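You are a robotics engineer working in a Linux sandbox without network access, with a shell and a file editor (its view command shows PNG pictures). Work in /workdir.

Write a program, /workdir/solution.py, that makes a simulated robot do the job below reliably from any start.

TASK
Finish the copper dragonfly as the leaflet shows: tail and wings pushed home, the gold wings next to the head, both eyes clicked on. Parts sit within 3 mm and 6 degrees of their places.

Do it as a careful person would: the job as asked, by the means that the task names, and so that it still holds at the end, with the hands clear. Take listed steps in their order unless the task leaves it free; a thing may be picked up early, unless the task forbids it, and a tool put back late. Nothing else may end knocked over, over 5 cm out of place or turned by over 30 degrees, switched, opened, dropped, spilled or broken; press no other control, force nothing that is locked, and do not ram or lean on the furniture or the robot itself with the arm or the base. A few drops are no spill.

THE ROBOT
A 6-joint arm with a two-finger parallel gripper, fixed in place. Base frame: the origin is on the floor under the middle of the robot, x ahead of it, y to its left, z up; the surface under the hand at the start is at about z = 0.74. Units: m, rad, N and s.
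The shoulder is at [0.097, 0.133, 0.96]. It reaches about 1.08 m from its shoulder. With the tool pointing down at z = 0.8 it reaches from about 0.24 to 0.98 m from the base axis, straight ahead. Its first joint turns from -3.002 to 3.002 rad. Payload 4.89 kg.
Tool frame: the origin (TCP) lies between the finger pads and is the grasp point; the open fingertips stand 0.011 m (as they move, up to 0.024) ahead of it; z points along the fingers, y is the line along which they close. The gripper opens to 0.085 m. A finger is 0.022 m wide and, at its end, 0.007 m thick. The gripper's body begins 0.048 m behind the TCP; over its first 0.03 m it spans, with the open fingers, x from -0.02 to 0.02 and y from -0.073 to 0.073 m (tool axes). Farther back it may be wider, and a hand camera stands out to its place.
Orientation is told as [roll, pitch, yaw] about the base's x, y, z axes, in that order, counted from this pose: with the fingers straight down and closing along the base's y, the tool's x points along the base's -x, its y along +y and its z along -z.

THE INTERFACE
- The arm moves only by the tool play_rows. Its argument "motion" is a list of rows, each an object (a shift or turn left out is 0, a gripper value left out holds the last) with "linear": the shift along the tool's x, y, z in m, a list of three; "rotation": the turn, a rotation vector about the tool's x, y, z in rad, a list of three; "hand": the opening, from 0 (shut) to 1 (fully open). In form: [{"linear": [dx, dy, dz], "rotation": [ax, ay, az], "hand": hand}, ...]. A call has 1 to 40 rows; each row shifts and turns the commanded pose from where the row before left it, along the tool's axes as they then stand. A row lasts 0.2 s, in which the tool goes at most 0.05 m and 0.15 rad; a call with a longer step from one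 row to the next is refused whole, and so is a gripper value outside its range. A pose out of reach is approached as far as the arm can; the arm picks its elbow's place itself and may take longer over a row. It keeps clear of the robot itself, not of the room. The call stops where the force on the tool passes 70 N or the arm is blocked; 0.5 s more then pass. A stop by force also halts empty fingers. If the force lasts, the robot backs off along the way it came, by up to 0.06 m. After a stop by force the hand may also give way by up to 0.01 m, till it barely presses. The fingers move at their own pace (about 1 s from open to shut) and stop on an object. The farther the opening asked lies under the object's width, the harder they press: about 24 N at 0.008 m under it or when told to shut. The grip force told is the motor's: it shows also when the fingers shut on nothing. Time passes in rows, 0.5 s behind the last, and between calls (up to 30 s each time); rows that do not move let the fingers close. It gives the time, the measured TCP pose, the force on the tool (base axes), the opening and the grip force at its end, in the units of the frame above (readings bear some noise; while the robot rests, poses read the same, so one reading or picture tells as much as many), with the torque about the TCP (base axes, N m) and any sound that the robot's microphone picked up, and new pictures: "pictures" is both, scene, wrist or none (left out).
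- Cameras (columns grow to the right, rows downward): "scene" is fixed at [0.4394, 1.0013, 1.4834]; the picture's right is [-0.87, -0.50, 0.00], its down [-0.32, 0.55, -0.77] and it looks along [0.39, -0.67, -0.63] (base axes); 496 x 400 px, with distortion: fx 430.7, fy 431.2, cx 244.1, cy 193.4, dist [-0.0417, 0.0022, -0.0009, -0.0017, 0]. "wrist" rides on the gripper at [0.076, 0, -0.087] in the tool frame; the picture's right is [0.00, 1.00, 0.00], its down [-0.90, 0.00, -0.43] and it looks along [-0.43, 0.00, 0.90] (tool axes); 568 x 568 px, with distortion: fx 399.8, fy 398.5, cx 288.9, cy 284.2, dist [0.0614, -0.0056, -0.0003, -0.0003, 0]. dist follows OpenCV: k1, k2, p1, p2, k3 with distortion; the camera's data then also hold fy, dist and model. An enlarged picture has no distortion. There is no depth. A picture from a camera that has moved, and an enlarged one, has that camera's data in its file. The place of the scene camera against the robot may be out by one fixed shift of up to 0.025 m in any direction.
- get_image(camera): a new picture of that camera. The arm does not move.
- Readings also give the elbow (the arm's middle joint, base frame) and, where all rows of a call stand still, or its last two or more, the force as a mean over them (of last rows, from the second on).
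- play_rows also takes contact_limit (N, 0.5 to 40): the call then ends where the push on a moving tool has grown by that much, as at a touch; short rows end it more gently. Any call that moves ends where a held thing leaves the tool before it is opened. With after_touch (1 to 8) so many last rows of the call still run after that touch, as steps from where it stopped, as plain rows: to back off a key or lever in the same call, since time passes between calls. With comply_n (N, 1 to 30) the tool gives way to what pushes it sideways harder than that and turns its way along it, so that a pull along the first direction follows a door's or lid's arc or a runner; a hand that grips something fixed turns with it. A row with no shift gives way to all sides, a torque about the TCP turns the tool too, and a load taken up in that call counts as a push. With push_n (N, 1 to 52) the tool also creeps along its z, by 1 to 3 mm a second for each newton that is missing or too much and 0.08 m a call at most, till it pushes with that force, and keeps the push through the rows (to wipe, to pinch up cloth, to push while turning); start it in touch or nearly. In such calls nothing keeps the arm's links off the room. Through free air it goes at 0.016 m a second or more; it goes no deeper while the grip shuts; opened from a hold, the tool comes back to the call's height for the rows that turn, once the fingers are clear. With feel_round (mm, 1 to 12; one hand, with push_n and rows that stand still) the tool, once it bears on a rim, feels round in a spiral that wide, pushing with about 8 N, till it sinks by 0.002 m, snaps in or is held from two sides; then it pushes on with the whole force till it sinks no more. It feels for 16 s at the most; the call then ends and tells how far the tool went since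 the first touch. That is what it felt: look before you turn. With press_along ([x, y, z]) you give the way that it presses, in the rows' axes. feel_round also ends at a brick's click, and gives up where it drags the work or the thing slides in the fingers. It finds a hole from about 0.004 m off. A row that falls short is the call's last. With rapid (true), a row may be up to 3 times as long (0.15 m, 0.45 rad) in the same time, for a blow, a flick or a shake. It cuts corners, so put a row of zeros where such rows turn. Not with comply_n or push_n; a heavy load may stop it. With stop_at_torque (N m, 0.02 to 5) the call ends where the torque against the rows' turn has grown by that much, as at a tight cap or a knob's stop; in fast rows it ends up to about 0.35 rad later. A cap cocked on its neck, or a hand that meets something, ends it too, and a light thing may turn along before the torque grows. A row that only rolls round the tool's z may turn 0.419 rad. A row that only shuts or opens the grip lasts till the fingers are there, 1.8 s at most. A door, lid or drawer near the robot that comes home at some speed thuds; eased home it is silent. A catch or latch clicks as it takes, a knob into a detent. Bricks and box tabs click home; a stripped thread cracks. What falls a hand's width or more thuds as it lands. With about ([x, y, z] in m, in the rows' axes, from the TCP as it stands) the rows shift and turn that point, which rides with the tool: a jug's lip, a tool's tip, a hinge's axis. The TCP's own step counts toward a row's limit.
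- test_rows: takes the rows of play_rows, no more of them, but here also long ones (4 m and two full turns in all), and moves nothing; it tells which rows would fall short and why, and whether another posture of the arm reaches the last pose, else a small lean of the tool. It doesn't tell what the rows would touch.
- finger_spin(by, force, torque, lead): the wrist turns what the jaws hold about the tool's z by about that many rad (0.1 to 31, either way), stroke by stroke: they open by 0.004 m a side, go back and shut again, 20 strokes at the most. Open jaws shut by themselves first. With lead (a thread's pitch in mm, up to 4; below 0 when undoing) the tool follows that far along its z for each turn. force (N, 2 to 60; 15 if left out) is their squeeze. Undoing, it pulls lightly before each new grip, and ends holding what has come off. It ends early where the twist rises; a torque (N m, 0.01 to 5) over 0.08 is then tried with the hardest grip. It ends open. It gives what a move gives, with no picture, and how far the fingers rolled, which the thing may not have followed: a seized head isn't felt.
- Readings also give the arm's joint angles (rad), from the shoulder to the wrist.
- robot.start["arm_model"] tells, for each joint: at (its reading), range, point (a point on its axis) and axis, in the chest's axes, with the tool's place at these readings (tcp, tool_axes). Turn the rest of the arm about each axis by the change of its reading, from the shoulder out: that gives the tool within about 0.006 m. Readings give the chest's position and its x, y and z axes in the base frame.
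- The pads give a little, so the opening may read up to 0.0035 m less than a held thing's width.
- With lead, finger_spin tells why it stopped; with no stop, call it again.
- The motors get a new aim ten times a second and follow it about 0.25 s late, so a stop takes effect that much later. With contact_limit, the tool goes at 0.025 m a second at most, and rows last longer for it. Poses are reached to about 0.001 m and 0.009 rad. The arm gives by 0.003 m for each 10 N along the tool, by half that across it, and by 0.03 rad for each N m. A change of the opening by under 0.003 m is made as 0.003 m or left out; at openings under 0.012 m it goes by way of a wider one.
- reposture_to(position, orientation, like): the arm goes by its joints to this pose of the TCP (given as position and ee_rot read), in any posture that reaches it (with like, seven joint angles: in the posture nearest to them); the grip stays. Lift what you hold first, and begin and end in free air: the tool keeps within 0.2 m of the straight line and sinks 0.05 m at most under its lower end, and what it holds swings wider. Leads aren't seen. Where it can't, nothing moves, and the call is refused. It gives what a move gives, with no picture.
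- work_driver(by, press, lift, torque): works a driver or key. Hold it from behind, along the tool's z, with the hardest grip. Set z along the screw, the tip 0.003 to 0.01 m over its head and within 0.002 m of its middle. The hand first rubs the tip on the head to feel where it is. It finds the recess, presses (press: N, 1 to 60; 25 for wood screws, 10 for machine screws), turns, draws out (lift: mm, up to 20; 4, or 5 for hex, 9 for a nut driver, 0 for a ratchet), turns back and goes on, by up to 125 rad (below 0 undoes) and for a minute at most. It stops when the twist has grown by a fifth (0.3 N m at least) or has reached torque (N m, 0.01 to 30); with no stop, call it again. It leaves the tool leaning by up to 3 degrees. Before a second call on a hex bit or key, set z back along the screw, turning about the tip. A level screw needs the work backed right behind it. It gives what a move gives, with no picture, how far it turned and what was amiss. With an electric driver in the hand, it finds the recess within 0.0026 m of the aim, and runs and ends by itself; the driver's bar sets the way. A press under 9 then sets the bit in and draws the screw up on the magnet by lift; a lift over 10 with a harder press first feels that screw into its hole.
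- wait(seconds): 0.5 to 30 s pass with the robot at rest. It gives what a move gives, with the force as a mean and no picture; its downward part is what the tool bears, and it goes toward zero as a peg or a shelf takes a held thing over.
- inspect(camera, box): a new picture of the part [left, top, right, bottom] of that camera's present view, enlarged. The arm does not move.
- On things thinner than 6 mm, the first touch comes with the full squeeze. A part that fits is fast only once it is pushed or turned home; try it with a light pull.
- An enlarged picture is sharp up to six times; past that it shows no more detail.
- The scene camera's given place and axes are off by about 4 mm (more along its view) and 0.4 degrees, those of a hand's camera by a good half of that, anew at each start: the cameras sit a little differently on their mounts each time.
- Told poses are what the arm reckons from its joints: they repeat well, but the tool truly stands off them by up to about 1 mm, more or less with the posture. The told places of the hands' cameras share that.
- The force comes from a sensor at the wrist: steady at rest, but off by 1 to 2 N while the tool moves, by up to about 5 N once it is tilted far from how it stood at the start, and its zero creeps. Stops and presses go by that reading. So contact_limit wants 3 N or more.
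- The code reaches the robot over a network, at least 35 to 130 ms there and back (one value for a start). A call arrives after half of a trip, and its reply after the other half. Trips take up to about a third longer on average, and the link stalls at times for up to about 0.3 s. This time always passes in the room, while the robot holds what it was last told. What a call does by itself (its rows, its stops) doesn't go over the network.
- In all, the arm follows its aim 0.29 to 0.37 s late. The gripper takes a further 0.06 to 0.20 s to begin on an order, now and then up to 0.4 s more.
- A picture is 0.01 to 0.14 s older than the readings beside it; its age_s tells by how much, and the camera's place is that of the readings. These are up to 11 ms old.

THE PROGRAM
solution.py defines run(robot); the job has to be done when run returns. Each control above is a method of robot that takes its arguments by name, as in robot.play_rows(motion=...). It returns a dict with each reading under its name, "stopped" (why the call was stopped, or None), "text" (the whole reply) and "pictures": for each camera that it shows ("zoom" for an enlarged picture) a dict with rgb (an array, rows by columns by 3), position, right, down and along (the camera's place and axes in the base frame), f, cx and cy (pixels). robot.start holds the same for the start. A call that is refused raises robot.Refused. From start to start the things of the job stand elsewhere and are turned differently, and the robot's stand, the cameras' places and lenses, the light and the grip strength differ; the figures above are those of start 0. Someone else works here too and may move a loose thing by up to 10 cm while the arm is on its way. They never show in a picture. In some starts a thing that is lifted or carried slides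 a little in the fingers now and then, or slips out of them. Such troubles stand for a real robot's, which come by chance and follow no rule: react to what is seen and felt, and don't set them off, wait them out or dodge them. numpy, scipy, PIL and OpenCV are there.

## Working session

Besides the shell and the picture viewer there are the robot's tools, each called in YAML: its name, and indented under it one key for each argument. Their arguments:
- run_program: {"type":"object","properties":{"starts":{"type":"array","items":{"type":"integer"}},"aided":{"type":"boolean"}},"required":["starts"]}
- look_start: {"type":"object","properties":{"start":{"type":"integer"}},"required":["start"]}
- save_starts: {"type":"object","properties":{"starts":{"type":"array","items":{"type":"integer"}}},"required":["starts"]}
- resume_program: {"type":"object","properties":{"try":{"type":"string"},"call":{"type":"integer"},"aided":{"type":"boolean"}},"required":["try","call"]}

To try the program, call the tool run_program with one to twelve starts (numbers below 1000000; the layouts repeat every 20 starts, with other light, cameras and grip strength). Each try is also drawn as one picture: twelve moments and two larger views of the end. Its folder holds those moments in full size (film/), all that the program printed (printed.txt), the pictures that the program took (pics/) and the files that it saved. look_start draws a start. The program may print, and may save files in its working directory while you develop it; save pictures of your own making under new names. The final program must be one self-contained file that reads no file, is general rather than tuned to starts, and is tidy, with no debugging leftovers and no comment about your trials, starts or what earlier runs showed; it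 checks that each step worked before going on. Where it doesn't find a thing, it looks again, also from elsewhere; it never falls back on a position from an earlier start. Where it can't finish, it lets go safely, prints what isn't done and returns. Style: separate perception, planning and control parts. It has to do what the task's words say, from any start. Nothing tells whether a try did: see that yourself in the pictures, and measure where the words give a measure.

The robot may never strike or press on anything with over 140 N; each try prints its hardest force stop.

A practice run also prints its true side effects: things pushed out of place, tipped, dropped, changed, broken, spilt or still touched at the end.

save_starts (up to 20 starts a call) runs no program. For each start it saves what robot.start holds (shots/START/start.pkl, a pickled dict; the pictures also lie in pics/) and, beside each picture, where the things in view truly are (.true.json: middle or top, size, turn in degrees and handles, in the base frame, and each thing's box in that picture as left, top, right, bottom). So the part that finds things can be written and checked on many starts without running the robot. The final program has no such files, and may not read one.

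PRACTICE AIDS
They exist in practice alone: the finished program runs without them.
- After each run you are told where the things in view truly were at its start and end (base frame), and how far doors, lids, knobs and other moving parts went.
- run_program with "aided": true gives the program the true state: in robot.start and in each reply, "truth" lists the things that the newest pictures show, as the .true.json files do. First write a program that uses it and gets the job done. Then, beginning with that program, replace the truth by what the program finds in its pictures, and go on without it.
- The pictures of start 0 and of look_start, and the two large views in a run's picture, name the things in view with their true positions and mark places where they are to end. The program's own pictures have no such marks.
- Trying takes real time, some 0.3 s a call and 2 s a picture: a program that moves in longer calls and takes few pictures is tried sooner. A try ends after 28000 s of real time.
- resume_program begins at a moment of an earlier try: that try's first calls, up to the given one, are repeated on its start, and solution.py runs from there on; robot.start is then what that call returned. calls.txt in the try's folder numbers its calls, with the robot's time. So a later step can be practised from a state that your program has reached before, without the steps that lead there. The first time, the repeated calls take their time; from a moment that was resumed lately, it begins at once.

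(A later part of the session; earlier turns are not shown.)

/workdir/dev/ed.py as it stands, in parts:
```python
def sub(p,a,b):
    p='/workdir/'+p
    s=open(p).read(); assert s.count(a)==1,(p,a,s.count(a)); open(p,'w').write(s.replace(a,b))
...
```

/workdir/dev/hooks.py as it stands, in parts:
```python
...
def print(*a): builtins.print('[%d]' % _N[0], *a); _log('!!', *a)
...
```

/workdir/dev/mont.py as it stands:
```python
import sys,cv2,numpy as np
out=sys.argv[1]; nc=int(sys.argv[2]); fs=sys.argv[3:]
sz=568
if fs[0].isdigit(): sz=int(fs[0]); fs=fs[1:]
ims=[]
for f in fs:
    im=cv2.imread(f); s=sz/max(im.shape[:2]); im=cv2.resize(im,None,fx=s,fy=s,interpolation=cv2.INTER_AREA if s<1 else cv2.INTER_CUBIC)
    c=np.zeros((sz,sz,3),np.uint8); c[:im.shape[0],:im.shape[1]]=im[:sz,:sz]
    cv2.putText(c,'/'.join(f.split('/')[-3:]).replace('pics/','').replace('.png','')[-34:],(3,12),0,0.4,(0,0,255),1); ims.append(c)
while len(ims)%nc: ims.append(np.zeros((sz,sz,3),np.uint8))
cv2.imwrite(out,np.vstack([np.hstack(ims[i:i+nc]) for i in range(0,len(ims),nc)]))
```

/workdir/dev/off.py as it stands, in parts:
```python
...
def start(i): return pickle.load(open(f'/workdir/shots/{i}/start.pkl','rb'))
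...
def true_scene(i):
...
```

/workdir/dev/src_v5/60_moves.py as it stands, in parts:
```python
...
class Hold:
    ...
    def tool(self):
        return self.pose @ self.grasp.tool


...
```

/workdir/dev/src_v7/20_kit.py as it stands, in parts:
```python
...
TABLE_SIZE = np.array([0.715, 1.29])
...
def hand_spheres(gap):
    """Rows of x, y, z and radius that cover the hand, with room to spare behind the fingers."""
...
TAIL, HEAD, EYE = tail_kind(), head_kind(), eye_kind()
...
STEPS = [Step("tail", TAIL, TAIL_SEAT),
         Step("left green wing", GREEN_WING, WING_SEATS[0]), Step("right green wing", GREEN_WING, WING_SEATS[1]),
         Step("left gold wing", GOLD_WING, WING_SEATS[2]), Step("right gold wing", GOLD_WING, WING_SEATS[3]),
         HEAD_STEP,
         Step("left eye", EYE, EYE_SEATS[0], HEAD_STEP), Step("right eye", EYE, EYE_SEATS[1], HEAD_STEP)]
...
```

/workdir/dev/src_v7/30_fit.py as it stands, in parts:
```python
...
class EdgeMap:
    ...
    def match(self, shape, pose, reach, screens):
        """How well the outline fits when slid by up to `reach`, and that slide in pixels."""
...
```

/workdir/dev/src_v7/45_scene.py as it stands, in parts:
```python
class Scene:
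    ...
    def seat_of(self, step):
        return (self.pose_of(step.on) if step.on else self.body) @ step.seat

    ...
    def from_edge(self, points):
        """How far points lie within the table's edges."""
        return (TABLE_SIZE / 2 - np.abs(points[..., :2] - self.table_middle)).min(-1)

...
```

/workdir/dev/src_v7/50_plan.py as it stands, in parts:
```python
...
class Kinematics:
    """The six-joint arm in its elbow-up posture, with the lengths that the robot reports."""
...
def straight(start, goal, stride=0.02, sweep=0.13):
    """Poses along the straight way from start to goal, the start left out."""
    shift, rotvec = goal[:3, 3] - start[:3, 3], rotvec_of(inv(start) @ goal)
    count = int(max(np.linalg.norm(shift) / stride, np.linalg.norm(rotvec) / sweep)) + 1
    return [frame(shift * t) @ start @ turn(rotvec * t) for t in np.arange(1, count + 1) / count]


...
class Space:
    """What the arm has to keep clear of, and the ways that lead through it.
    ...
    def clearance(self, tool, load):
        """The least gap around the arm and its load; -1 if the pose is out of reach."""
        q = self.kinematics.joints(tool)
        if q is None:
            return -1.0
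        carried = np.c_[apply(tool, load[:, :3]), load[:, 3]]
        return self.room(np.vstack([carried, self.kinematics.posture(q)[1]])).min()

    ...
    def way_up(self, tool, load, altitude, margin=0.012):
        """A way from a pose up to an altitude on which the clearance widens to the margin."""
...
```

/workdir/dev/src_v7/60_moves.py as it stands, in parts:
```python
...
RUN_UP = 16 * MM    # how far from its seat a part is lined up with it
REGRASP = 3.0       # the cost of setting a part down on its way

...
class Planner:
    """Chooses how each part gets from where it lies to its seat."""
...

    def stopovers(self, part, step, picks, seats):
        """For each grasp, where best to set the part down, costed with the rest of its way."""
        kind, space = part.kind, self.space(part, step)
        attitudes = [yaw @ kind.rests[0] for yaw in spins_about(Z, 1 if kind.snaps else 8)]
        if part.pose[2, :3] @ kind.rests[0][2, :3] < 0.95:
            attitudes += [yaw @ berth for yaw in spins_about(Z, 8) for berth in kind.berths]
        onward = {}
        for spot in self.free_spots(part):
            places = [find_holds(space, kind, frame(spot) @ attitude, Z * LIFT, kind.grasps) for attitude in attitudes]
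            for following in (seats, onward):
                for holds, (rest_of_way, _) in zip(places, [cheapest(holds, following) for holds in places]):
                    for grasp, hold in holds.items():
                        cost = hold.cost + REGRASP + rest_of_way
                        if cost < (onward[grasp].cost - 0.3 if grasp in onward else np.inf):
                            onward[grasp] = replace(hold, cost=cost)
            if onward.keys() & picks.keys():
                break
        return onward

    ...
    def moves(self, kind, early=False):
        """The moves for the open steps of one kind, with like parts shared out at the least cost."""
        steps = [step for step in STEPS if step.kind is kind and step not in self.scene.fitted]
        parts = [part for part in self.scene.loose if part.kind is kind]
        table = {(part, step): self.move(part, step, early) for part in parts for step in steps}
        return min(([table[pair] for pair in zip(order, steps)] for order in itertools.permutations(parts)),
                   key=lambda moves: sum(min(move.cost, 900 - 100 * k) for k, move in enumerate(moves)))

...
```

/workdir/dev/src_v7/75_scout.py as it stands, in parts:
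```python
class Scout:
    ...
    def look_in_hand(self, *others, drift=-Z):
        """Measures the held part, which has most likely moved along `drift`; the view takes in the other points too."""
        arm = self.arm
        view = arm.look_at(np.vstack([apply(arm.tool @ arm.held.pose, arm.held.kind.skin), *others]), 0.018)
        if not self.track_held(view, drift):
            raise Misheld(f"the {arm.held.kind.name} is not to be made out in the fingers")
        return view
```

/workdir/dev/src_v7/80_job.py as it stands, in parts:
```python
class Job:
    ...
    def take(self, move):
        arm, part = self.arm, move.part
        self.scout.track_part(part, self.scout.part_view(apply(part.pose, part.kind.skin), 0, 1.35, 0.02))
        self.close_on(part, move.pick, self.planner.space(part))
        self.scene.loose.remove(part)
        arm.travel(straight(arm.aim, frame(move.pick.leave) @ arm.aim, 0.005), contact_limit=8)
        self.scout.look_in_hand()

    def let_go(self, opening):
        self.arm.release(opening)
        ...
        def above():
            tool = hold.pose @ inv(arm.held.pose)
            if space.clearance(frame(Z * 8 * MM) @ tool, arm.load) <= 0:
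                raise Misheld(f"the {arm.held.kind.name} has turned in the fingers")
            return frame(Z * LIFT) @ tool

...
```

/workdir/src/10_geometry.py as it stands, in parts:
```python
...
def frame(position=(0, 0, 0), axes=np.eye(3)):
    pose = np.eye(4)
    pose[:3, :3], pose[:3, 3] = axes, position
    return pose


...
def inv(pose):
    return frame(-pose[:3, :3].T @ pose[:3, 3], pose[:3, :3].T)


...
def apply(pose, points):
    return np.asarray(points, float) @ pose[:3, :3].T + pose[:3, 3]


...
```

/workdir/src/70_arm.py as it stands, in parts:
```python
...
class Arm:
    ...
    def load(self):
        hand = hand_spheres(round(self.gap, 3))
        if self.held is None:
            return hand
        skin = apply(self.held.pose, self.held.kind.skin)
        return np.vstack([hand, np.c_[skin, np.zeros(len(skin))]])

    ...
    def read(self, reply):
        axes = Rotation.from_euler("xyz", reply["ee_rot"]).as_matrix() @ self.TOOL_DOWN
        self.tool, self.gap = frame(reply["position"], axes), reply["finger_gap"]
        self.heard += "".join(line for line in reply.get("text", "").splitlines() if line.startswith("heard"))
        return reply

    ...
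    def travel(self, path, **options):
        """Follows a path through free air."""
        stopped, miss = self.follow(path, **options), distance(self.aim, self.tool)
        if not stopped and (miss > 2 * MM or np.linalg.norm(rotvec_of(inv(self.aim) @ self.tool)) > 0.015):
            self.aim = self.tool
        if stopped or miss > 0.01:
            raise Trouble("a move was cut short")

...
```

run_program:
  starts: [54,56,57,58,59,60,61,62,63,67,72,75]
  aided: false

```text
start 54: the program ran to its end; ended at 1653 s after 723 calls; force stops 0; side effects: none; picture: runs/031_start54/film.png
truly, at the start (base frame, m): dragonfly body middle [0.781, 0.137, 0.817], turned 14.0 degrees; narrow gold wing middle [0.608, 0.391, 0.774], turned 104.0 degrees; narrow gold wing middle [0.584, -0.134, 0.774], turned -75.0 degrees; broad green wing middle [0.692, 0.404, 0.774], turned 104.0 degrees; broad green wing middle [0.665, -0.105, 0.774], turned -75.0 degrees; jointed tail middle [0.748, -0.086, 0.774], turned -75.0 degrees; dragonfly head middle [0.754, 0.313, 0.754], turned 42.0 degrees; bead eye middle [0.644, 0.112, 0.748], turned -146.0 degrees; bead eye middle [0.561, 0.25, 0.748], turned 168.0 degrees; tail board middle [0.663, -0.108, 0.757], turned -75.0 degrees
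truly, at the end (base frame, m): dragonfly body middle [0.781, 0.137, 0.817], turned 14.0 degrees; narrow gold wing middle [0.869, 0.132, 0.905], turned 3.0 degrees; narrow gold wing middle [0.706, 0.09, 0.905], turned -155.0 degrees; broad green wing middle [0.7, 0.147, 0.903], turned 179.0 degrees; broad green wing middle [0.847, 0.184, 0.903], turned 29.0 degrees; jointed tail middle [0.756, 0.231, 0.899], turned 105.0 degrees; dragonfly head middle [0.792, 0.092, 0.887], turned -166.0 degrees; bead eye middle [0.779, 0.089, 0.904], turned -136.0 degrees; bead eye middle [0.805, 0.095, 0.904], turned 76.0 degrees; tail board middle [0.663, -0.108, 0.757], turned -75.0 degrees; head board middle [0.689, 0.406, 0.756], turned -76.0 degrees
Looking again, as the right gold wing can't be fitted as it sits in the fingers.
Looking again, as the gold wing slipped out of the fingers.
Looking again, as the head slipped out of the fingers.
Looking again, as the head slipped out of the fingers.
Looking again, as the eye is not to be made out in the fingers.
Looking again, as the right eye does not go in.
Looking again, as the eye slipped out of the fingers.
The dragonfly is finished.

start 56: the program ran to its end; ended at 636 s after 291 calls; force stops 0; side effects: none; picture: runs/031_start56/film.png
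truly, at the start (base frame, m): dragonfly body middle [0.633, 0.311, 0.817], turned 87.0 degrees; narrow gold wing middle [0.589, 0.517, 0.774], turned 106.0 degrees; narrow gold wing middle [0.57, -0.057, 0.774], turned -94.0 degrees; broad green wing middle [0.673, 0.533, 0.774], turned 106.0 degrees; broad green wing middle [0.655, -0.056, 0.774], turned -94.0 degrees; jointed tail middle [0.739, -0.065, 0.774], turned -94.0 degrees; dragonfly head middle [0.787, 0.353, 0.754], turned 38.0 degrees; bead eye middle [0.488, 0.227, 0.748], turned 16.0 degrees; bead eye middle [0.624, 0.106, 0.748], turned 15.0 degrees; tail board middle [0.652, -0.059, 0.757], turned -94.0 degrees
truly, at the end (base frame, m): dragonfly body middle [0.634, 0.311, 0.817], turned 87.0 degrees; narrow gold wing middle [0.656, 0.226, 0.905], turned -82.0 degrees; narrow gold wing middle [0.664, 0.394, 0.905], turned 76.0 degrees; broad green wing middle [0.607, 0.389, 0.903], turned 102.0 degrees; broad green wing middle [0.6, 0.237, 0.903], turned -108.0 degrees; jointed tail middle [0.536, 0.316, 0.899], turned 178.0 degrees; dragonfly head middle [0.68, 0.309, 0.887], turned 88.0 degrees; bead eye middle [0.679, 0.296, 0.904], turned -9.0 degrees; bead eye middle [0.68, 0.323, 0.904], turned -132.0 degrees; head board middle [0.67, 0.535, 0.756], turned -74.0 degrees; tail board middle [0.652, -0.059, 0.757], turned -94.0 degrees; dragonfly leaflet middle [0.979, 0.542, 0.873], turned -78.0 degrees
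The dragonfly is finished.

start 57: the program ran to its end; ended at 807 s after 348 calls; force stops 0; side effects: none; picture: runs/031_start57/film.png
truly, at the start (base frame, m): dragonfly body middle [0.9, -0.022, 0.817], turned -99.0 degrees; narrow gold wing middle [0.623, 0.242, 0.774], turned 91.0 degrees; narrow gold wing middle [0.664, -0.251, 0.774], turned -105.0 degrees; broad green wing middle [0.708, 0.236, 0.774], turned 91.0 degrees; broad green wing middle [0.748, -0.266, 0.774], turned -105.0 degrees; jointed tail middle [0.829, -0.29, 0.774], turned -105.0 degrees; dragonfly head middle [0.76, 0.132, 0.752], turned 167.0 degrees; bead eye middle [0.66, -0.007, 0.748], turned 17.0 degrees; bead eye middle [0.654, 0.094, 0.748], turned 38.0 degrees
truly, at the end (base frame, m): dragonfly body middle [0.9, -0.022, 0.817], turned -99.0 degrees; narrow gold wing middle [0.887, 0.066, 0.905], turned 92.0 degrees; narrow gold wing middle [0.86, -0.1, 0.905], turned -111.0 degrees; broad green wing middle [0.942, 0.049, 0.903], turned 66.0 degrees; broad green wing middle [0.917, -0.101, 0.903], turned -84.0 degrees; jointed tail middle [0.997, -0.037, 0.9], turned -9.0 degrees; dragonfly head middle [0.855, -0.014, 0.887], turned -101.0 degrees; bead eye middle [0.852, -0.027, 0.904], turned -141.0 degrees; bead eye middle [0.857, -0.001, 0.904], turned 120.0 degrees; tail board middle [0.745, -0.268, 0.757], turned -105.0 degrees; head board middle [0.705, 0.239, 0.756], turned -89.0 degrees
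Looking again, as the head is not where it was.
The dragonfly is finished.

start 58: the program ran to its end; ended at 580 s after 286 calls; force stops 0; side effects: none; picture: runs/031_start58/film.png
truly, at the start (base frame, m): dragonfly body middle [0.96, 0.085, 0.817], turned -142.0 degrees; narrow gold wing middle [0.725, 0.447, 0.774], turned 65.0 degrees; narrow gold wing middle [0.774, -0.137, 0.774], turned -102.0 degrees; broad green wing middle [0.799, 0.405, 0.774], turned 65.0 degrees; broad green wing middle [0.859, -0.147, 0.774], turned -102.0 degrees; jointed tail middle [0.942, -0.166, 0.774], turned -102.0 degrees; dragonfly head middle [0.791, 0.301, 0.754], turned -18.0 degrees; bead eye middle [0.808, 0.117, 0.748], turned 36.0 degrees; bead eye middle [0.726, 0.082, 0.748], turned 30.0 degrees; tail board middle [0.856, -0.149, 0.757], turned -102.0 degrees
truly, at the end (base frame, m): dragonfly body middle [0.96, 0.085, 0.817], turned -142.0 degrees; narrow gold wing middle [1.01, 0.158, 0.905], turned 49.0 degrees; narrow gold wing middle [0.877, 0.054, 0.905], turned -153.0 degrees; broad green wing middle [1.038, 0.109, 0.903], turned 23.0 degrees; broad green wing middle [0.918, 0.015, 0.903], turned -127.0 degrees; jointed tail middle [1.021, 0.008, 0.899], turned -52.0 degrees; dragonfly head middle [0.932, 0.122, 0.887], turned -142.0 degrees; bead eye middle [0.942, 0.13, 0.904], turned 17.0 degrees; bead eye middle [0.921, 0.113, 0.904], turned 63.0 degrees; tail board middle [0.856, -0.149, 0.757], turned -102.0 degrees; head board middle [0.797, 0.408, 0.756], turned -115.0 degrees; dragonfly leaflet middle [1.113, 0.488, 0.873], turned -74.0 degrees
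The dragonfly is finished.

start 59: the program ran to its end; ended at 643 s after 333 calls; force stops 0; side effects: none; picture: runs/031_start59/film.png
truly, at the start (base frame, m): dragonfly body middle [0.954, 0.17, 0.817], turned 14.0 degrees; narrow gold wing middle [0.658, 0.481, 0.774], turned 60.0 degrees; narrow gold wing middle [0.705, -0.07, 0.774], turned -101.0 degrees; broad green wing middle [0.728, 0.432, 0.774], turned 60.0 degrees; broad green wing middle [0.789, -0.08, 0.774], turned -101.0 degrees; jointed tail middle [0.872, -0.099, 0.774], turned -101.0 degrees; dragonfly head middle [0.923, 0.326, 0.754], turned 95.0 degrees; bead eye middle [0.655, 0.213, 0.748], turned 31.0 degrees; bead eye middle [0.613, 0.238, 0.748], turned -111.0 degrees; tail board middle [0.786, -0.081, 0.757], turned -101.0 degrees
truly, at the end (base frame, m): dragonfly body middle [0.954, 0.17, 0.817], turned 14.0 degrees; narrow gold wing middle [0.878, 0.125, 0.905], turned -155.0 degrees; narrow gold wing middle [1.042, 0.164, 0.905], turned 3.0 degrees; broad green wing middle [1.021, 0.217, 0.903], turned 28.0 degrees; broad green wing middle [0.873, 0.182, 0.903], turned 179.0 degrees; jointed tail middle [0.931, 0.266, 0.899], turned 103.0 degrees; dragonfly head middle [0.964, 0.126, 0.887], turned -166.0 degrees; bead eye middle [0.978, 0.129, 0.904], turned -35.0 degrees; bead eye middle [0.951, 0.123, 0.904], turned -120.0 degrees; tail board middle [0.786, -0.081, 0.757], turned -101.0 degrees; head board middle [0.727, 0.435, 0.756], turned -120.0 degrees
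The dragonfly is finished.

start 60: the program ran to its end; ended at 904 s after 405 calls; force stops 0; side effects: df head on the floor; picture: runs/031_start60/film.png
truly, at the start (base frame, m): dragonfly body middle [0.787, 0.286, 0.817], turned -178.0 degrees; narrow gold wing middle [0.734, 0.567, 0.774], turned 71.0 degrees; narrow gold wing middle [0.74, -0.013, 0.774], turned -55.0 degrees; broad green wing middle [0.812, 0.532, 0.774], turned 71.0 degrees; broad green wing middle [0.806, 0.042, 0.774], turned -55.0 degrees; jointed tail middle [0.877, 0.088, 0.774], turned -55.0 degrees; dragonfly head middle [0.874, 0.38, 0.754], turned -180.0 degrees; bead eye middle [0.684, 0.275, 0.748], turned 151.0 degrees; bead eye middle [0.651, 0.22, 0.748], turned 22.0 degrees; tail board middle [0.805, 0.038, 0.757], turned -55.0 degrees
truly, at the end (base frame, m): dragonfly body middle [0.787, 0.286, 0.817], turned -178.0 degrees; narrow gold wing middle [0.871, 0.315, 0.905], turned 13.0 degrees; narrow gold wing middle [0.703, 0.311, 0.905], turned 171.0 degrees; broad green wing middle [0.712, 0.254, 0.903], turned -163.0 degrees; broad green wing middle [0.864, 0.259, 0.903], turned -13.0 degrees; jointed tail middle [0.79, 0.188, 0.9], turned -88.0 degrees; bead eye middle [0.818, -0.2, 0.748], turned 146.0 degrees; bead eye middle [0.651, 0.22, 0.748], turned 22.0 degrees; head board middle [0.81, 0.535, 0.756], turned -109.0 degrees; tail board middle [0.805, 0.038, 0.757], turned -55.0 degrees; dragonfly leaflet middle [1.082, 0.578, 0.873], turned -91.0 degrees
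Looking again, as the head slipped out of the fingers.
Looking again, as the head slipped out of the fingers.
Looking again, as the head is not to be seen.
Looking again, as the head is not to be seen.
Looking again, as the head is not to be seen.
Looking again, as the head is not to be seen.
Not done: head, left eye, right eye.

start 61: the program ran to its end; ended at 688 s after 312 calls; force stops 0; side effects: none; picture: runs/031_start61/film.png
truly, at the start (base frame, m): dragonfly body middle [0.807, -0.029, 0.817], turned -160.0 degrees; narrow gold wing middle [0.611, 0.284, 0.774], turned 117.0 degrees; narrow gold wing middle [0.632, -0.252, 0.774], turned -102.0 degrees; broad green wing middle [0.69, 0.316, 0.774], turned 117.0 degrees; broad green wing middle [0.717, -0.263, 0.774], turned -102.0 degrees; jointed tail middle [0.799, -0.284, 0.774], turned -102.0 degrees; dragonfly head middle [0.846, 0.262, 0.752], turned -136.0 degrees; bead eye middle [0.517, 0.172, 0.748], turned 165.0 degrees; bead eye middle [0.574, -0.101, 0.748], turned 65.0 degrees; tail board middle [0.714, -0.265, 0.757], turned -102.0 degrees
truly, at the end (base frame, m): dragonfly body middle [0.807, -0.029, 0.817], turned -160.0 degrees; narrow gold wing middle [0.877, 0.025, 0.905], turned 31.0 degrees; narrow gold wing middle [0.719, -0.033, 0.905], turned -171.0 degrees; broad green wing middle [0.889, -0.031, 0.903], turned 5.0 degrees; broad green wing middle [0.746, -0.083, 0.903], turned -145.0 degrees; jointed tail middle [0.841, -0.121, 0.899], turned -69.0 degrees; dragonfly head middle [0.791, 0.014, 0.887], turned -160.0 degrees; bead eye middle [0.804, 0.018, 0.904], turned -177.0 degrees; bead eye middle [0.779, 0.009, 0.904], turned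 165.0 degrees; tail board middle [0.714, -0.265, 0.757], turned -102.0 degrees; dragonfly leaflet middle [0.998, 0.313, 0.873], turned -79.0 degrees; head board middle [0.686, 0.317, 0.756], turned -63.0 degrees
The dragonfly is finished.

start 62: the program ran to its end; ended at 842 s after 375 calls; force stops 0; side effects: none; picture: runs/031_start62/film.png
truly, at the start (base frame, m): dragonfly body middle [0.693, 0.253, 0.817], turned -10.0 degrees; narrow gold wing middle [0.554, 0.491, 0.774], turned 106.0 degrees; narrow gold wing middle [0.666, 0.003, 0.774], turned -72.0 degrees; broad green wing middle [0.638, 0.507, 0.774], turned 106.0 degrees; broad green wing middle [0.745, 0.036, 0.774], turned -72.0 degrees; jointed tail middle [0.826, 0.06, 0.774], turned -72.0 degrees; dragonfly head middle [0.729, 0.363, 0.752], turned 11.0 degrees; bead eye middle [0.487, 0.285, 0.748], turned -7.0 degrees; bead eye middle [0.529, 0.307, 0.748], turned 158.0 degrees; head board middle [0.635, 0.509, 0.756], turned -74.0 degrees
truly, at the end (base frame, m): dragonfly body middle [0.693, 0.253, 0.817], turned -10.0 degrees; narrow gold wing middle [0.606, 0.241, 0.905], turned -179.0 degrees; narrow gold wing middle [0.772, 0.212, 0.905], turned -21.0 degrees; broad green wing middle [0.623, 0.295, 0.903], turned 155.0 degrees; broad green wing middle [0.773, 0.269, 0.903], turned 5.0 degrees; jointed tail middle [0.709, 0.349, 0.899], turned 81.0 degrees; dragonfly head middle [0.685, 0.208, 0.887], turned 171.0 degrees; bead eye middle [0.672, 0.21, 0.904], turned 94.0 degrees; bead eye middle [0.699, 0.205, 0.904], turned 104.0 degrees; tail board middle [0.743, 0.033, 0.757], turned -72.0 degrees; head board middle [0.635, 0.509, 0.756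], turned -74.0 degrees
Looking again, as the head slipped out of the fingers.
The dragonfly is finished.

start 63: the program ran to its end; ended at 607 s after 281 calls; force stops 0; side effects: none; picture: runs/031_start63/film.png
truly, at the start (base frame, m): dragonfly body middle [0.708, 0.15, 0.817], turned 101.0 degrees; narrow gold wing middle [0.536, 0.449, 0.774], turned 78.0 degrees; narrow gold wing middle [0.708, -0.101, 0.774], turned -81.0 degrees; broad green wing middle [0.617, 0.425, 0.774], turned 78.0 degrees; broad green wing middle [0.791, -0.08, 0.774], turned -81.0 degrees; jointed tail middle [0.875, -0.07, 0.774], turned -81.0 degrees; dragonfly head middle [0.693, 0.37, 0.772], turned -102.0 degrees; bead eye middle [0.584, 0.208, 0.748], turned -76.0 degrees; bead eye middle [0.568, 0.137, 0.748], turned 37.0 degrees
truly, at the end (base frame, m): dragonfly body middle [0.708, 0.149, 0.817], turned 101.0 degrees; narrow gold wing middle [0.751, 0.072, 0.905], turned -68.0 degrees; narrow gold wing middle [0.717, 0.237, 0.905], turned 90.0 degrees; broad green wing middle [0.694, 0.069, 0.903], turned -94.0 degrees; broad green wing middle [0.664, 0.218, 0.903], turned 116.0 degrees; jointed tail middle [0.612, 0.129, 0.899], turned -168.0 degrees; dragonfly head middle [0.753, 0.159, 0.887], turned -78.0 degrees; bead eye middle [0.756, 0.145, 0.904], turned 44.0 degrees; bead eye middle [0.75, 0.172, 0.904], turned -54.0 degrees; tail board middle [0.789, -0.083, 0.757], turned -81.0 degrees; head board middle [0.615, 0.427, 0.756], turned -102.0 degrees; dragonfly leaflet middle [0.947, 0.516, 0.873], turned -82.0 degrees
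The dragonfly is finished.

start 67: the program ran to its end; ended at 559 s after 278 calls; force stops 0; side effects: none; picture: runs/031_start67/film.png
truly, at the start (base frame, m): dragonfly body middle [0.878, 0.198, 0.817], turned -157.0 degrees; narrow gold wing middle [0.686, 0.455, 0.774], turned 95.0 degrees; narrow gold wing middle [0.729, -0.013, 0.774], turned -98.0 degrees; broad green wing middle [0.771, 0.456, 0.774], turned 95.0 degrees; broad green wing middle [0.814, -0.017, 0.774], turned -98.0 degrees; jointed tail middle [0.898, -0.032, 0.774], turned -98.0 degrees; dragonfly head middle [0.906, 0.366, 0.754], turned 81.0 degrees; bead eye middle [0.605, 0.209, 0.748], turned -135.0 degrees; bead eye middle [0.726, 0.141, 0.748], turned -99.0 degrees
truly, at the end (base frame, m): dragonfly body middle [0.878, 0.198, 0.817], turned -157.0 degrees; narrow gold wing middle [0.945, 0.256, 0.905], turned 34.0 degrees; narrow gold wing middle [0.79, 0.19, 0.905], turned -168.0 degrees; broad green wing middle [0.96, 0.201, 0.903], turned 8.0 degrees; broad green wing middle [0.82, 0.141, 0.903], turned -142.0 degrees; jointed tail middle [0.917, 0.108, 0.899], turned -66.0 degrees; dragonfly head middle [0.86, 0.24, 0.887], turned -156.0 degrees; bead eye middle [0.872, 0.246, 0.904], turned -165.0 degrees; bead eye middle [0.848, 0.235, 0.904], turned -79.0 degrees; head board middle [0.768, 0.458, 0.756], turned -85.0 degrees; tail board middle [0.811, -0.019, 0.757], turned -98.0 degrees; dragonfly leaflet middle [1.059, 0.589, 0.873], turned -93.0 degrees
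The dragonfly is finished.

start 72: the program ran to its end; ended at 693 s after 310 calls; force stops 0; side effects: none; picture: runs/031_start72/film.png
truly, at the start (base frame, m): dragonfly body middle [0.658, 0.241, 0.817], turned 142.0 degrees; narrow gold wing middle [0.602, 0.463, 0.774], turned 100.0 degrees; narrow gold wing middle [0.549, -0.002, 0.774], turned -108.0 degrees; broad green wing middle [0.687, 0.471, 0.774], turned 100.0 degrees; broad green wing middle [0.632, -0.021, 0.774], turned -108.0 degrees; jointed tail middle [0.712, -0.049, 0.774], turned -108.0 degrees; dragonfly head middle [0.796, 0.477, 0.772], turned 61.0 degrees; bead eye middle [0.515, 0.343, 0.748], turned -130.0 degrees; bead eye middle [0.521, 0.158, 0.748], turned 79.0 degrees; head board middle [0.685, 0.473, 0.756], turned -80.0 degrees
truly, at the end (base frame, m): dragonfly body middle [0.658, 0.241, 0.817], turned 142.0 degrees; narrow gold wing middle [0.608, 0.315, 0.905], turned 131.0 degrees; narrow gold wing middle [0.74, 0.21, 0.905], turned -27.0 degrees; broad green wing middle [0.58, 0.266, 0.903], turned 157.0 degrees; broad green wing middle [0.699, 0.171, 0.903], turned -53.0 degrees; jointed tail middle [0.597, 0.164, 0.899], turned -128.0 degrees; dragonfly head middle [0.686, 0.278, 0.887], turned 142.0 degrees; bead eye middle [0.697, 0.269, 0.904], turned 20.0 degrees; bead eye middle [0.676, 0.286, 0.904], turned 111.0 degrees; head board middle [0.685, 0.473, 0.756], turned -80.0 degrees; dragonfly leaflet middle [1.005, 0.418, 0.873], turned -77.0 degrees; tail board middle [0.629, -0.022, 0.757], turned -108.0 degrees
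Looking again, as the head is not where it was.
The dragonfly is finished.

start 75: the program ran to its end; ended at 1266 s after 537 calls; force stops 0; side effects: none; picture: runs/031_start75/film.png
truly, at the start (base frame, m): dragonfly body middle [0.913, 0.111, 0.817], turned -162.0 degrees; narrow gold wing middle [0.747, 0.4, 0.774], turned 97.0 degrees; narrow gold wing middle [0.775, -0.176, 0.774], turned -57.0 degrees; broad green wing middle [0.832, 0.403, 0.774], turned 97.0 degrees; broad green wing middle [0.842, -0.123, 0.774], turned -57.0 degrees; jointed tail middle [0.914, -0.078, 0.774], turned -57.0 degrees; dragonfly head middle [0.976, 0.356, 0.752], turned 105.0 degrees; bead eye middle [0.791, 0.149, 0.748], turned 68.0 degrees; bead eye middle [0.701, 0.129, 0.748], turned -72.0 degrees
truly, at the end (base frame, m): dragonfly body middle [0.913, 0.111, 0.817], turned -162.0 degrees; narrow gold wing middle [0.825, 0.11, 0.905], turned -172.0 degrees; narrow gold wing middle [0.985, 0.163, 0.905], turned 29.0 degrees; broad green wing middle [0.995, 0.106, 0.903], turned 3.0 degrees; broad green wing middle [0.85, 0.06, 0.903], turned -147.0 degrees; jointed tail middle [0.943, 0.018, 0.9], turned -72.0 degrees; dragonfly head middle [0.899, 0.155, 0.887], turned 19.0 degrees; bead eye middle [0.886, 0.151, 0.904], turned 115.0 degrees; bead eye middle [0.912, 0.16, 0.904], turned -111.0 degrees; head board middle [0.829, 0.405, 0.756], turned -83.0 degrees; tail board middle [0.841, -0.127, 0.757], turned -57.0 degrees
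Looking again, as the head slipped out of the fingers.
Looking again, as the green wing slipped out of the fingers.
Looking again, as the green wing slipped out of the fingers.
Looking again, as the green wing has turned in the fingers.
The dragonfly is finished.
```

View /workdir/runs/031_start60/film.png

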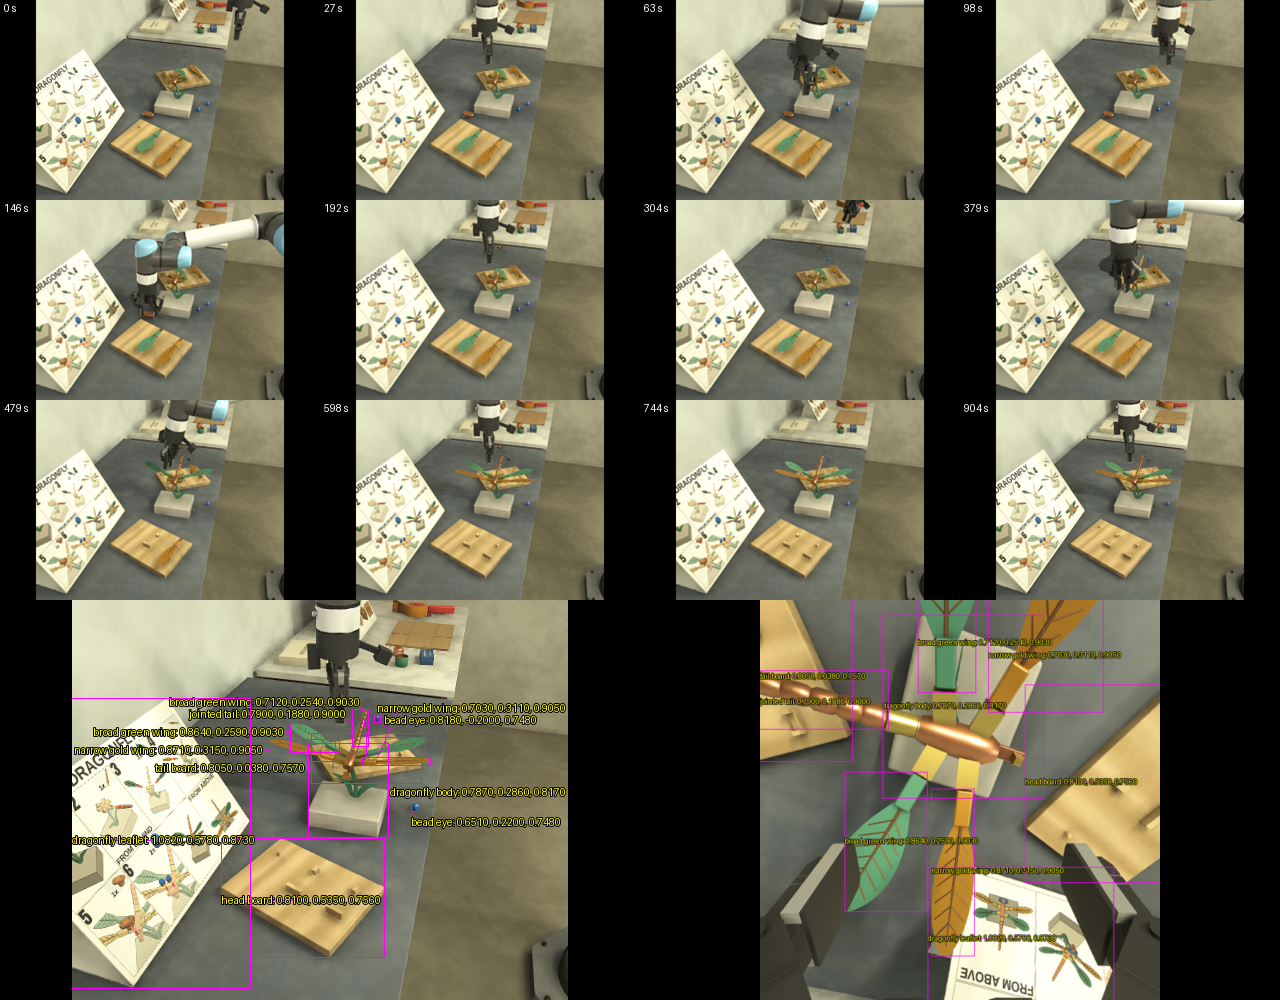

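```bash
cd /workdir; ls runs/031_start60; grep -n -i -E "left the tool|wait" runs/031_start60/calls.txt | cut -c1-200; sed -n 195,270p runs/031_start60/calls.txt | cut -c1-170
```

```text
calls.txt
film
film.png
pics
printed.txt
solution.py
70:70 161.5 s wait
276:276 655.8 s wait
195 466.0 s play_rows
196 467.0 s play_rows
197 468.0 s play_rows
198 469.0 s play_rows
199 475.4 s play_rows
200 476.6 s play_rows
201 479.0 s play_rows
202 481.7 s play_rows
203 481.8 s inspect
204 488.6 s play_rows
205 488.7 s inspect
206 489.8 s play_rows
207 492.4 s play_rows
208 499.4 s play_rows
209 499.6 s inspect
210 501.1 s play_rows
211 502.1 s play_rows
212 503.1 s play_rows
213 504.0 s play_rows
214 506.6 s play_rows
215 508.0 s play_rows
216 510.2 s play_rows
217 510.3 s inspect
218 519.4 s play_rows
219 521.8 s play_rows
220 521.9 s inspect
221 522.1 s inspect
222 523.8 s play_rows
223 527.1 s play_rows
224 528.3 s play_rows
225 528.4 s inspect
226 529.6 s play_rows
227 530.6 s play_rows
228 536.8 s play_rows
229 538.0 s play_rows
230 540.4 s play_rows
231 546.8 s play_rows
232 546.9 s inspect
233 550.4 s play_rows
234 550.5 s inspect
235 551.5 s play_rows
236 553.5 s play_rows
237 560.5 s play_rows
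238 560.6 s inspect
239 562.1 s play_rows
240 563.3 s play_rows
241 564.2 s play_rows
242 566.9 s play_rows
243 568.3 s play_rows
244 570.5 s play_rows
245 570.6 s inspect
246 575.8 s play_rows
247 575.9 s inspect
248 576.1 s inspect
249 577.8 s play_rows
250 581.1 s play_rows
251 582.2 s play_rows
252 582.4 s inspect
253 583.5 s play_rows
254 584.5 s play_rows
255 585.5 s play_rows
256 592.0 s play_rows
257 593.2 s play_rows
258 595.5 s play_rows
259 598.1 s play_rows
260 598.2 s inspect
261 621.2 s play_rows
262 621.3 s inspect
263 623.0 s play_rows
264 631.1 s play_rows
265 639.5 s play_rows
266 639.5 s inspect
267 641.0 s play_rows
268 642.0 s play_rows
269 643.0 s play_rows
270 644.0 s play_rows
```

```bash
cd /workdir && sed -n 270,282p runs/031_start60/calls.txt; ls runs/031_start60/pics | head -6; python - <<'EOF'
import glob,json,numpy as np
calls=[l.split() for l in open('/workdir/runs/031_start60/calls.txt')]
pc=[c[0] for c in calls if c[-1] in('inspect','get_image')]
fs=sorted(f for f in glob.glob('/workdir/runs/031_start60/pics/*.png'))
print(len(pc),len(fs))
fs=fs[-len(pc):]
for c,f in zip(pc,fs):
    if 58<=int(c)<=72 or 260<=int(c)<=284:
        j=json.load(open(f[:-4]+'.json')); print(c,f.split('/')[-1],np.round(j['position'],3),np.round(j['along'],2))
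EOF
```

```text
270 644.0 s play_rows
271 646.6 s play_rows
272 648.7 s play_rows
273 650.9 s play_rows
274 651.0 s inspect
275 653.7 s play_rows
276 655.8 s wait
277 659.9 s play_rows
278 662.1 s play_rows
279 669.1 s play_rows
280 669.2 s get_image
281 672.6 s play_rows
282 672.7 s get_image
000_scene.json
000_scene.png
000_wrist.json
000_wrist.png
003_wrist.json
003_wrist.png
142 144
59 074_zoom.png [0.874 0.456 0.891] [ 0.   -0.43 -0.9 ]
67 083_zoom.png [0.873 0.457 0.886] [ 0.   -0.43 -0.9 ]
260 297_zoom.png [0.744 0.276 1.079] [ 0.39  0.14 -0.91]
262 299_zoom.png [ 0.772 -0.309  1.056] [ 0.54 -0.22 -0.81]
266 304_zoom.png [ 0.83  -0.36   0.896] [ 0.51 -0.01 -0.86]
274 312_zoom.png [ 0.858 -0.362  0.906] [ 0.5  -0.01 -0.86]
280 319_wrist.png [ 0.515 -0.133  1.326] [ 0.41 -0.11 -0.9 ]
282 321_wrist.png [0.509 0.157 1.326] [ 0.41  0.12 -0.9 ]
284 323_wrist.png [0.351 0.4   1.326] [ 0.29  0.32 -0.9 ]
```

```bash
cd /workdir && P=runs/031_start60/pics; python dev/mont.py pics/a.png 3 480 $P/074_zoom.png $P/083_zoom.png $P/299_zoom.png $P/304_zoom.png $P/312_zoom.png $P/319_wrist.png
```

```text
(no output)
```

View /workdir/pics/a.png

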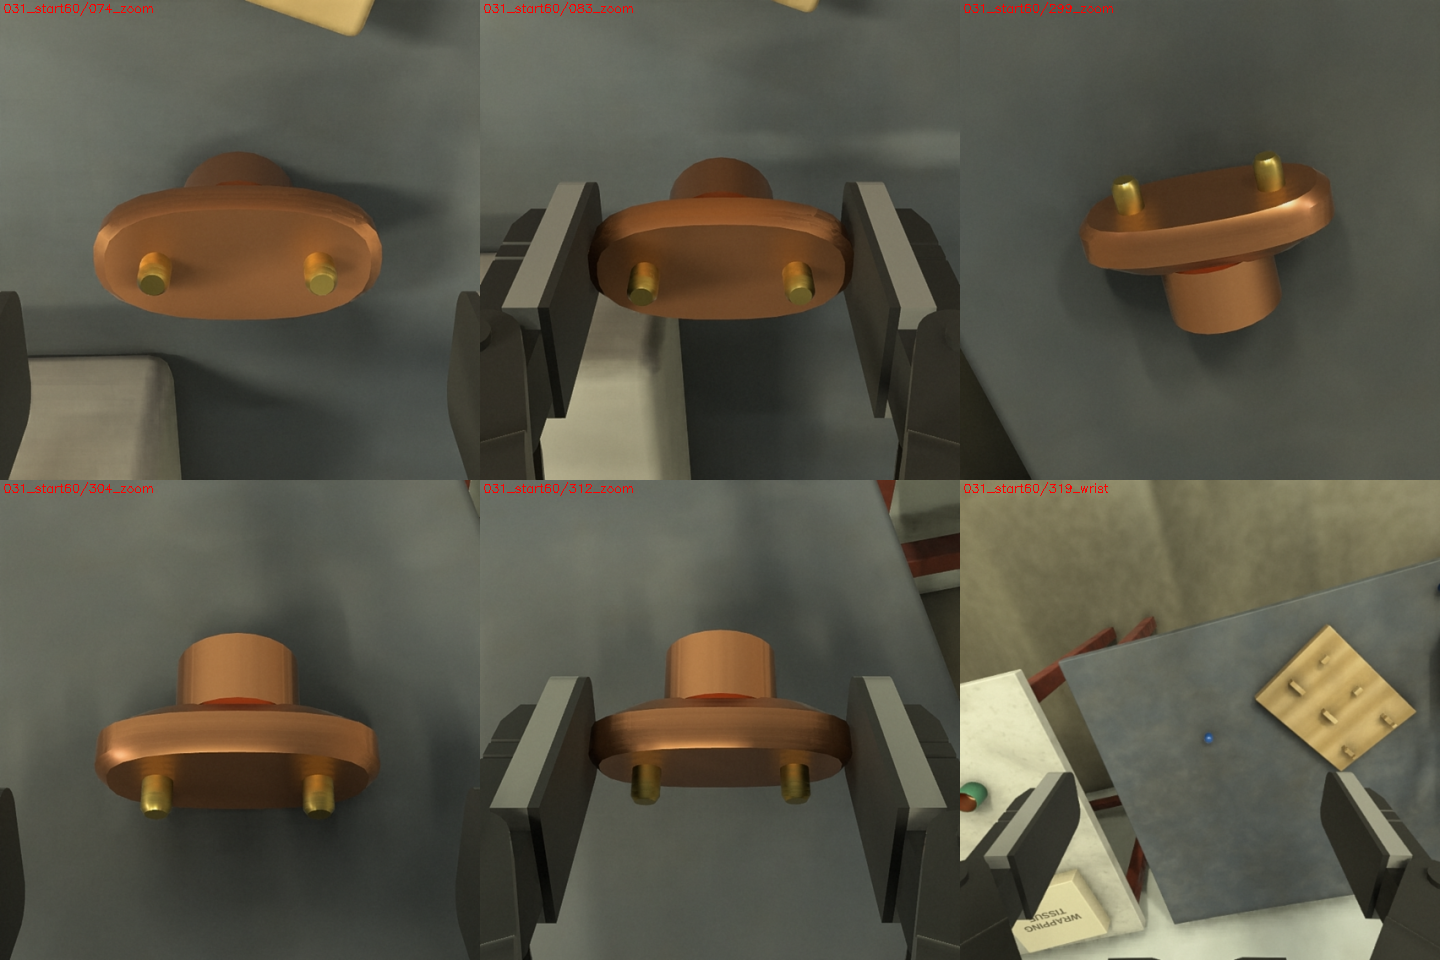

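```bash
cd /workdir && cat > dev/t28.py <<'EOF'
import glob,re,pickle,numpy as np
for d in sorted(glob.glob('/workdir/runs/02[1-6]_start*')+glob.glob('/workdir/runs/030_start*')):
    try: L=open(d+'/log.txt').read().splitlines(); V,F=pickle.load(open(d+'/views.pkl','rb'))
    except Exception: continue
    for i,l in enumerate(L):
        m=re.match(r'\[(\d+)\] !! Looking again, as the (.*) slipped out',l)
        if not m: continue
        n,k=int(m[1]),m[2]; last=max(c for c in V if c<=n); tool=V[last][1][:3,3]; held=V[last][4] is not None
        f=next((x for x in L[i:] if 'find_part '+k+' True' in x),None)
        p=np.array(re.findall(r'\[([^\]]*)\]',f)[2].split(),float) if f else np.full(3,np.nan)
        print(d.split('/')[-1],k,'after-look' if held else 'first-lift',n-last,(tool*1000).round(),'moved %.0f'%np.linalg.norm(p[:2]-tool[:2]*1000))
EOF
python dev/t28.py; python - <<'EOF'
import numpy as np
for i in range(20):
    m=np.load(f'/tmp/tab{i}.npz')['m']; print(i,(m-[.3575,.645]).round(2),end='; ')
EOF
```

```text
021_start1 green wing after-look 1 [ 723. -231.  827.] moved 24
021_start12 head after-look 1 [ 600. -240.  799.] moved 307
021_start12 head after-look 1 [ 885. -125.  797.] moved 28
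021_start12 head after-look 1 [ 599. -270.  794.] moved nan
021_start14 green wing first-lift 7 [700. 371. 824.] moved 51
021_start14 head after-look 1 [ 640. -340.  798.] moved 95
021_start15 gold wing after-look 1 [750. 362. 820.] moved 31
021_start17 eye after-look 1 [654.  93. 797.] moved 27
025_start27 tail after-look 1 [900. -12. 817.] moved 23
025_start27 green wing after-look 1 [819.  14. 820.] moved 51
025_start27 green wing first-lift 6 [817.  -0. 824.] moved 36
025_start27 green wing after-look 1 [774. 422. 818.] moved 38
025_start27 eye after-look 1 [605. 208. 796.] moved 140
025_start27 eye after-look 1 [ 758. -223.  799.] moved 198
025_start32 green wing first-lift 7 [643.  13. 823.] moved 56
025_start32 gold wing first-lift 4 [559.  38. 823.] moved 54
030_start44 gold wing after-look 2 [523. 214. 817.] moved 50
030_start45 eye after-look 2 [638. 121. 798.] moved 55
030_start46 green wing after-look 2 [772. -55. 819.] moved 103
030_start46 gold wing first-lift 8 [601. 308. 823.] moved 49
030_start48 tail after-look 2 [ 855. -105.  818.] moved 182
030_start53 tail first-lift 6 [836. -59. 823.] moved 22
0 [ 0.6  -0.41]; 1 [ 0.45 -0.61]; 2 [ 0.46 -0.41]; 3 [ 0.46 -0.46]; 4 [ 0.4 -0.6]; 5 [ 0.51 -0.51]; 6 [ 0.46 -0.47]; 7 [ 0.56 -0.41]; 8 [ 0.41 -0.52]; 9 [ 0.55 -0.46]; 10 [ 0.56 -0.47]; 11 [ 0.51 -0.47]; 12 [ 0.46 -0.46]; 13 [ 0.41 -0.56]; 14 [ 0.46 -0.46]; 15 [ 0.6  -0.52]; 16 [ 0.46 -0.41]; 17 [ 0.51 -0.62]; 18 [ 0.6  -0.51]; 19 [ 0.55 -0.47]; 
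```

```bash
cd /workdir && cat > /tmp/e.py <<'EOF'
exec(open('dev/ed.py').read())
M='src/60_moves.py'
sub(M,'''REGRASP = 3.0 ''','''VERGE = 0.18        # the strip along the table's edges that a carried part is kept out of
REGRASP = 3.0 ''')
sub(M,'''    def stopovers(self''','''    def way_inward(self, tool, load):
        """The level way out of the table's verge, as far as it is roomy and open above."""
        space, inner = self.space(), TABLE_SIZE / 2 - VERGE
        offset = tool[:2, 3] - self.scene.table_middle
        path = straight(tool, frame(np.r_[np.clip(offset, -inner, inner) - offset, 0]) @ tool, 0.01)
        return list(itertools.takewhile(
            lambda pose: space.clearance(pose, load) > 0.02 and space.way_up(pose, load, Space.SKY, 0.02), path))

    def stopovers(self''')
sub('src/80_job.py','''contact_limit=8)
        self.scout.look_in_hand()
''','''contact_limit=8)
        self.scout.look_in_hand()
        arm.travel(self.planner.way_inward(arm.aim, arm.load), contact_limit=6)
''')
EOF
python /tmp/e.py && cat > dev/t29.py <<'EOF'
exec(open('/workdir/dev/off.py').read())
def d(m):
    sc.loose.remove(m.part); tool=frame(m.pick.leave)@m.pick.tool; skin=apply(inv(m.pick.grasp.tool),m.part.kind.skin)
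    load=np.vstack([hand_spheres(m.pick.grasp.width),np.c_[skin,np.zeros(len(skin))]]); w=[tool]+pl.way_inward(tool,load); sp=pl.space()
    up=sp.way_up(w[-1],load,Space.SKY+0.01); sc.loose.append(m.part)
    a,b=sc.from_edge(tool[:3,3]),sc.from_edge(w[-1][:3,3])
    return '' if a>VERGE else '%s %.0f>%.0f%s'%(m.part.kind.name[:2],a*100,b*100,'' if up else ' NOUP')
for i in map(int,sys.argv[1:]):
    sc=true_scene(i); pl=Planner(Kinematics(start(i)),sc); o=[]
    for k in (HEAD,EYE):
        for n in range(4):
            ms=[m for m in pl.moves(k,True) if m.stopover]
            if not ms: break
            o.append(d(ms[0])); ms[0].part.pose=ms[0].stopover.pose
    for st in STEPS:
        for n in range(3):
            m=pl.moves(st.kind)[0]; o.append(d(m))
            if not m.stopover: break
            m.part.pose=m.stopover.pose
        sc.loose.remove(m.part); sc.fitted[st]=inv(sc.body)@sc.seat_of(st)
    print(i,' | '.join(filter(None,o)),flush=True)
EOF
(OMP_NUM_THREADS=1 python dev/t29.py 0 1 2 3 4 5 6 7 8 9 > /tmp/a.txt 2>&1 & OMP_NUM_THREADS=1 python dev/t29.py 10 11 12 13 14 15 16 17 18 19 > /tmp/b.txt 2>&1; wait); cat /tmp/a.txt /tmp/b.txt
```

```text
0 ey 8>8 | go 12>18 | go 11>18 | ey 5>5
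1 go 18>18 | ey 6>13 | ey 12>12
2 go 10>18 | ey 2>2 | ey 7>7
3 gr 15>18 | go 7>18 | ey 13>13 | ey 11>11
4 go 12>18 | ey 17>18
5 go 10>18 | ey 13>13 | ey 12>18
6 go 14>18 | ey 15>15
7 go 18>18 | go 13>18 | ey 5>8 | ey 17>17
8 gr 17>18 | go 9>18 | ey 18>18 | ey 9>9
9 go 18>18 | he 16>18 | ey 15>15 | ey 8>8
10 gr 15>18 | go 17>17 | go 8>18 | ey 10>10 | ey 5>6
11 go 13>18 | go 14>18 | ey 17>17 | ey 7>7
12 go 15>18 | go 10>18 | ey 6>6 | ey 6>6
13 gr 15>18 | go 6>16 | ey 9>9 | ey 16>16
14 go 16>18 | go 11>18 | ey 10>15 | ey 16>18
15 go 15>18 | go 15>18 | ey 10>10
16 go 14>14 | go 11>18 | ey 3>4 | ey 16>16
17 go 11>18 | go 16>18 | ey 15>18 | ey 14>18
18 go 18>18 | go 10>18 | ey 12>14
19 gr 16>18 | go 8>18 | go 16>18 | ey 10>18 | ey 6>18
```

```bash
cd /workdir && cat src/*.py > solution.py && python -c "import solution" && rm -rf __pycache__ && awk 'length>120' solution.py; cp -r src dev/src_v8 && md5sum solution.py
```

```text
6ea7c9aa67b53e899c4b88c2b1e720b9  solution.py
```

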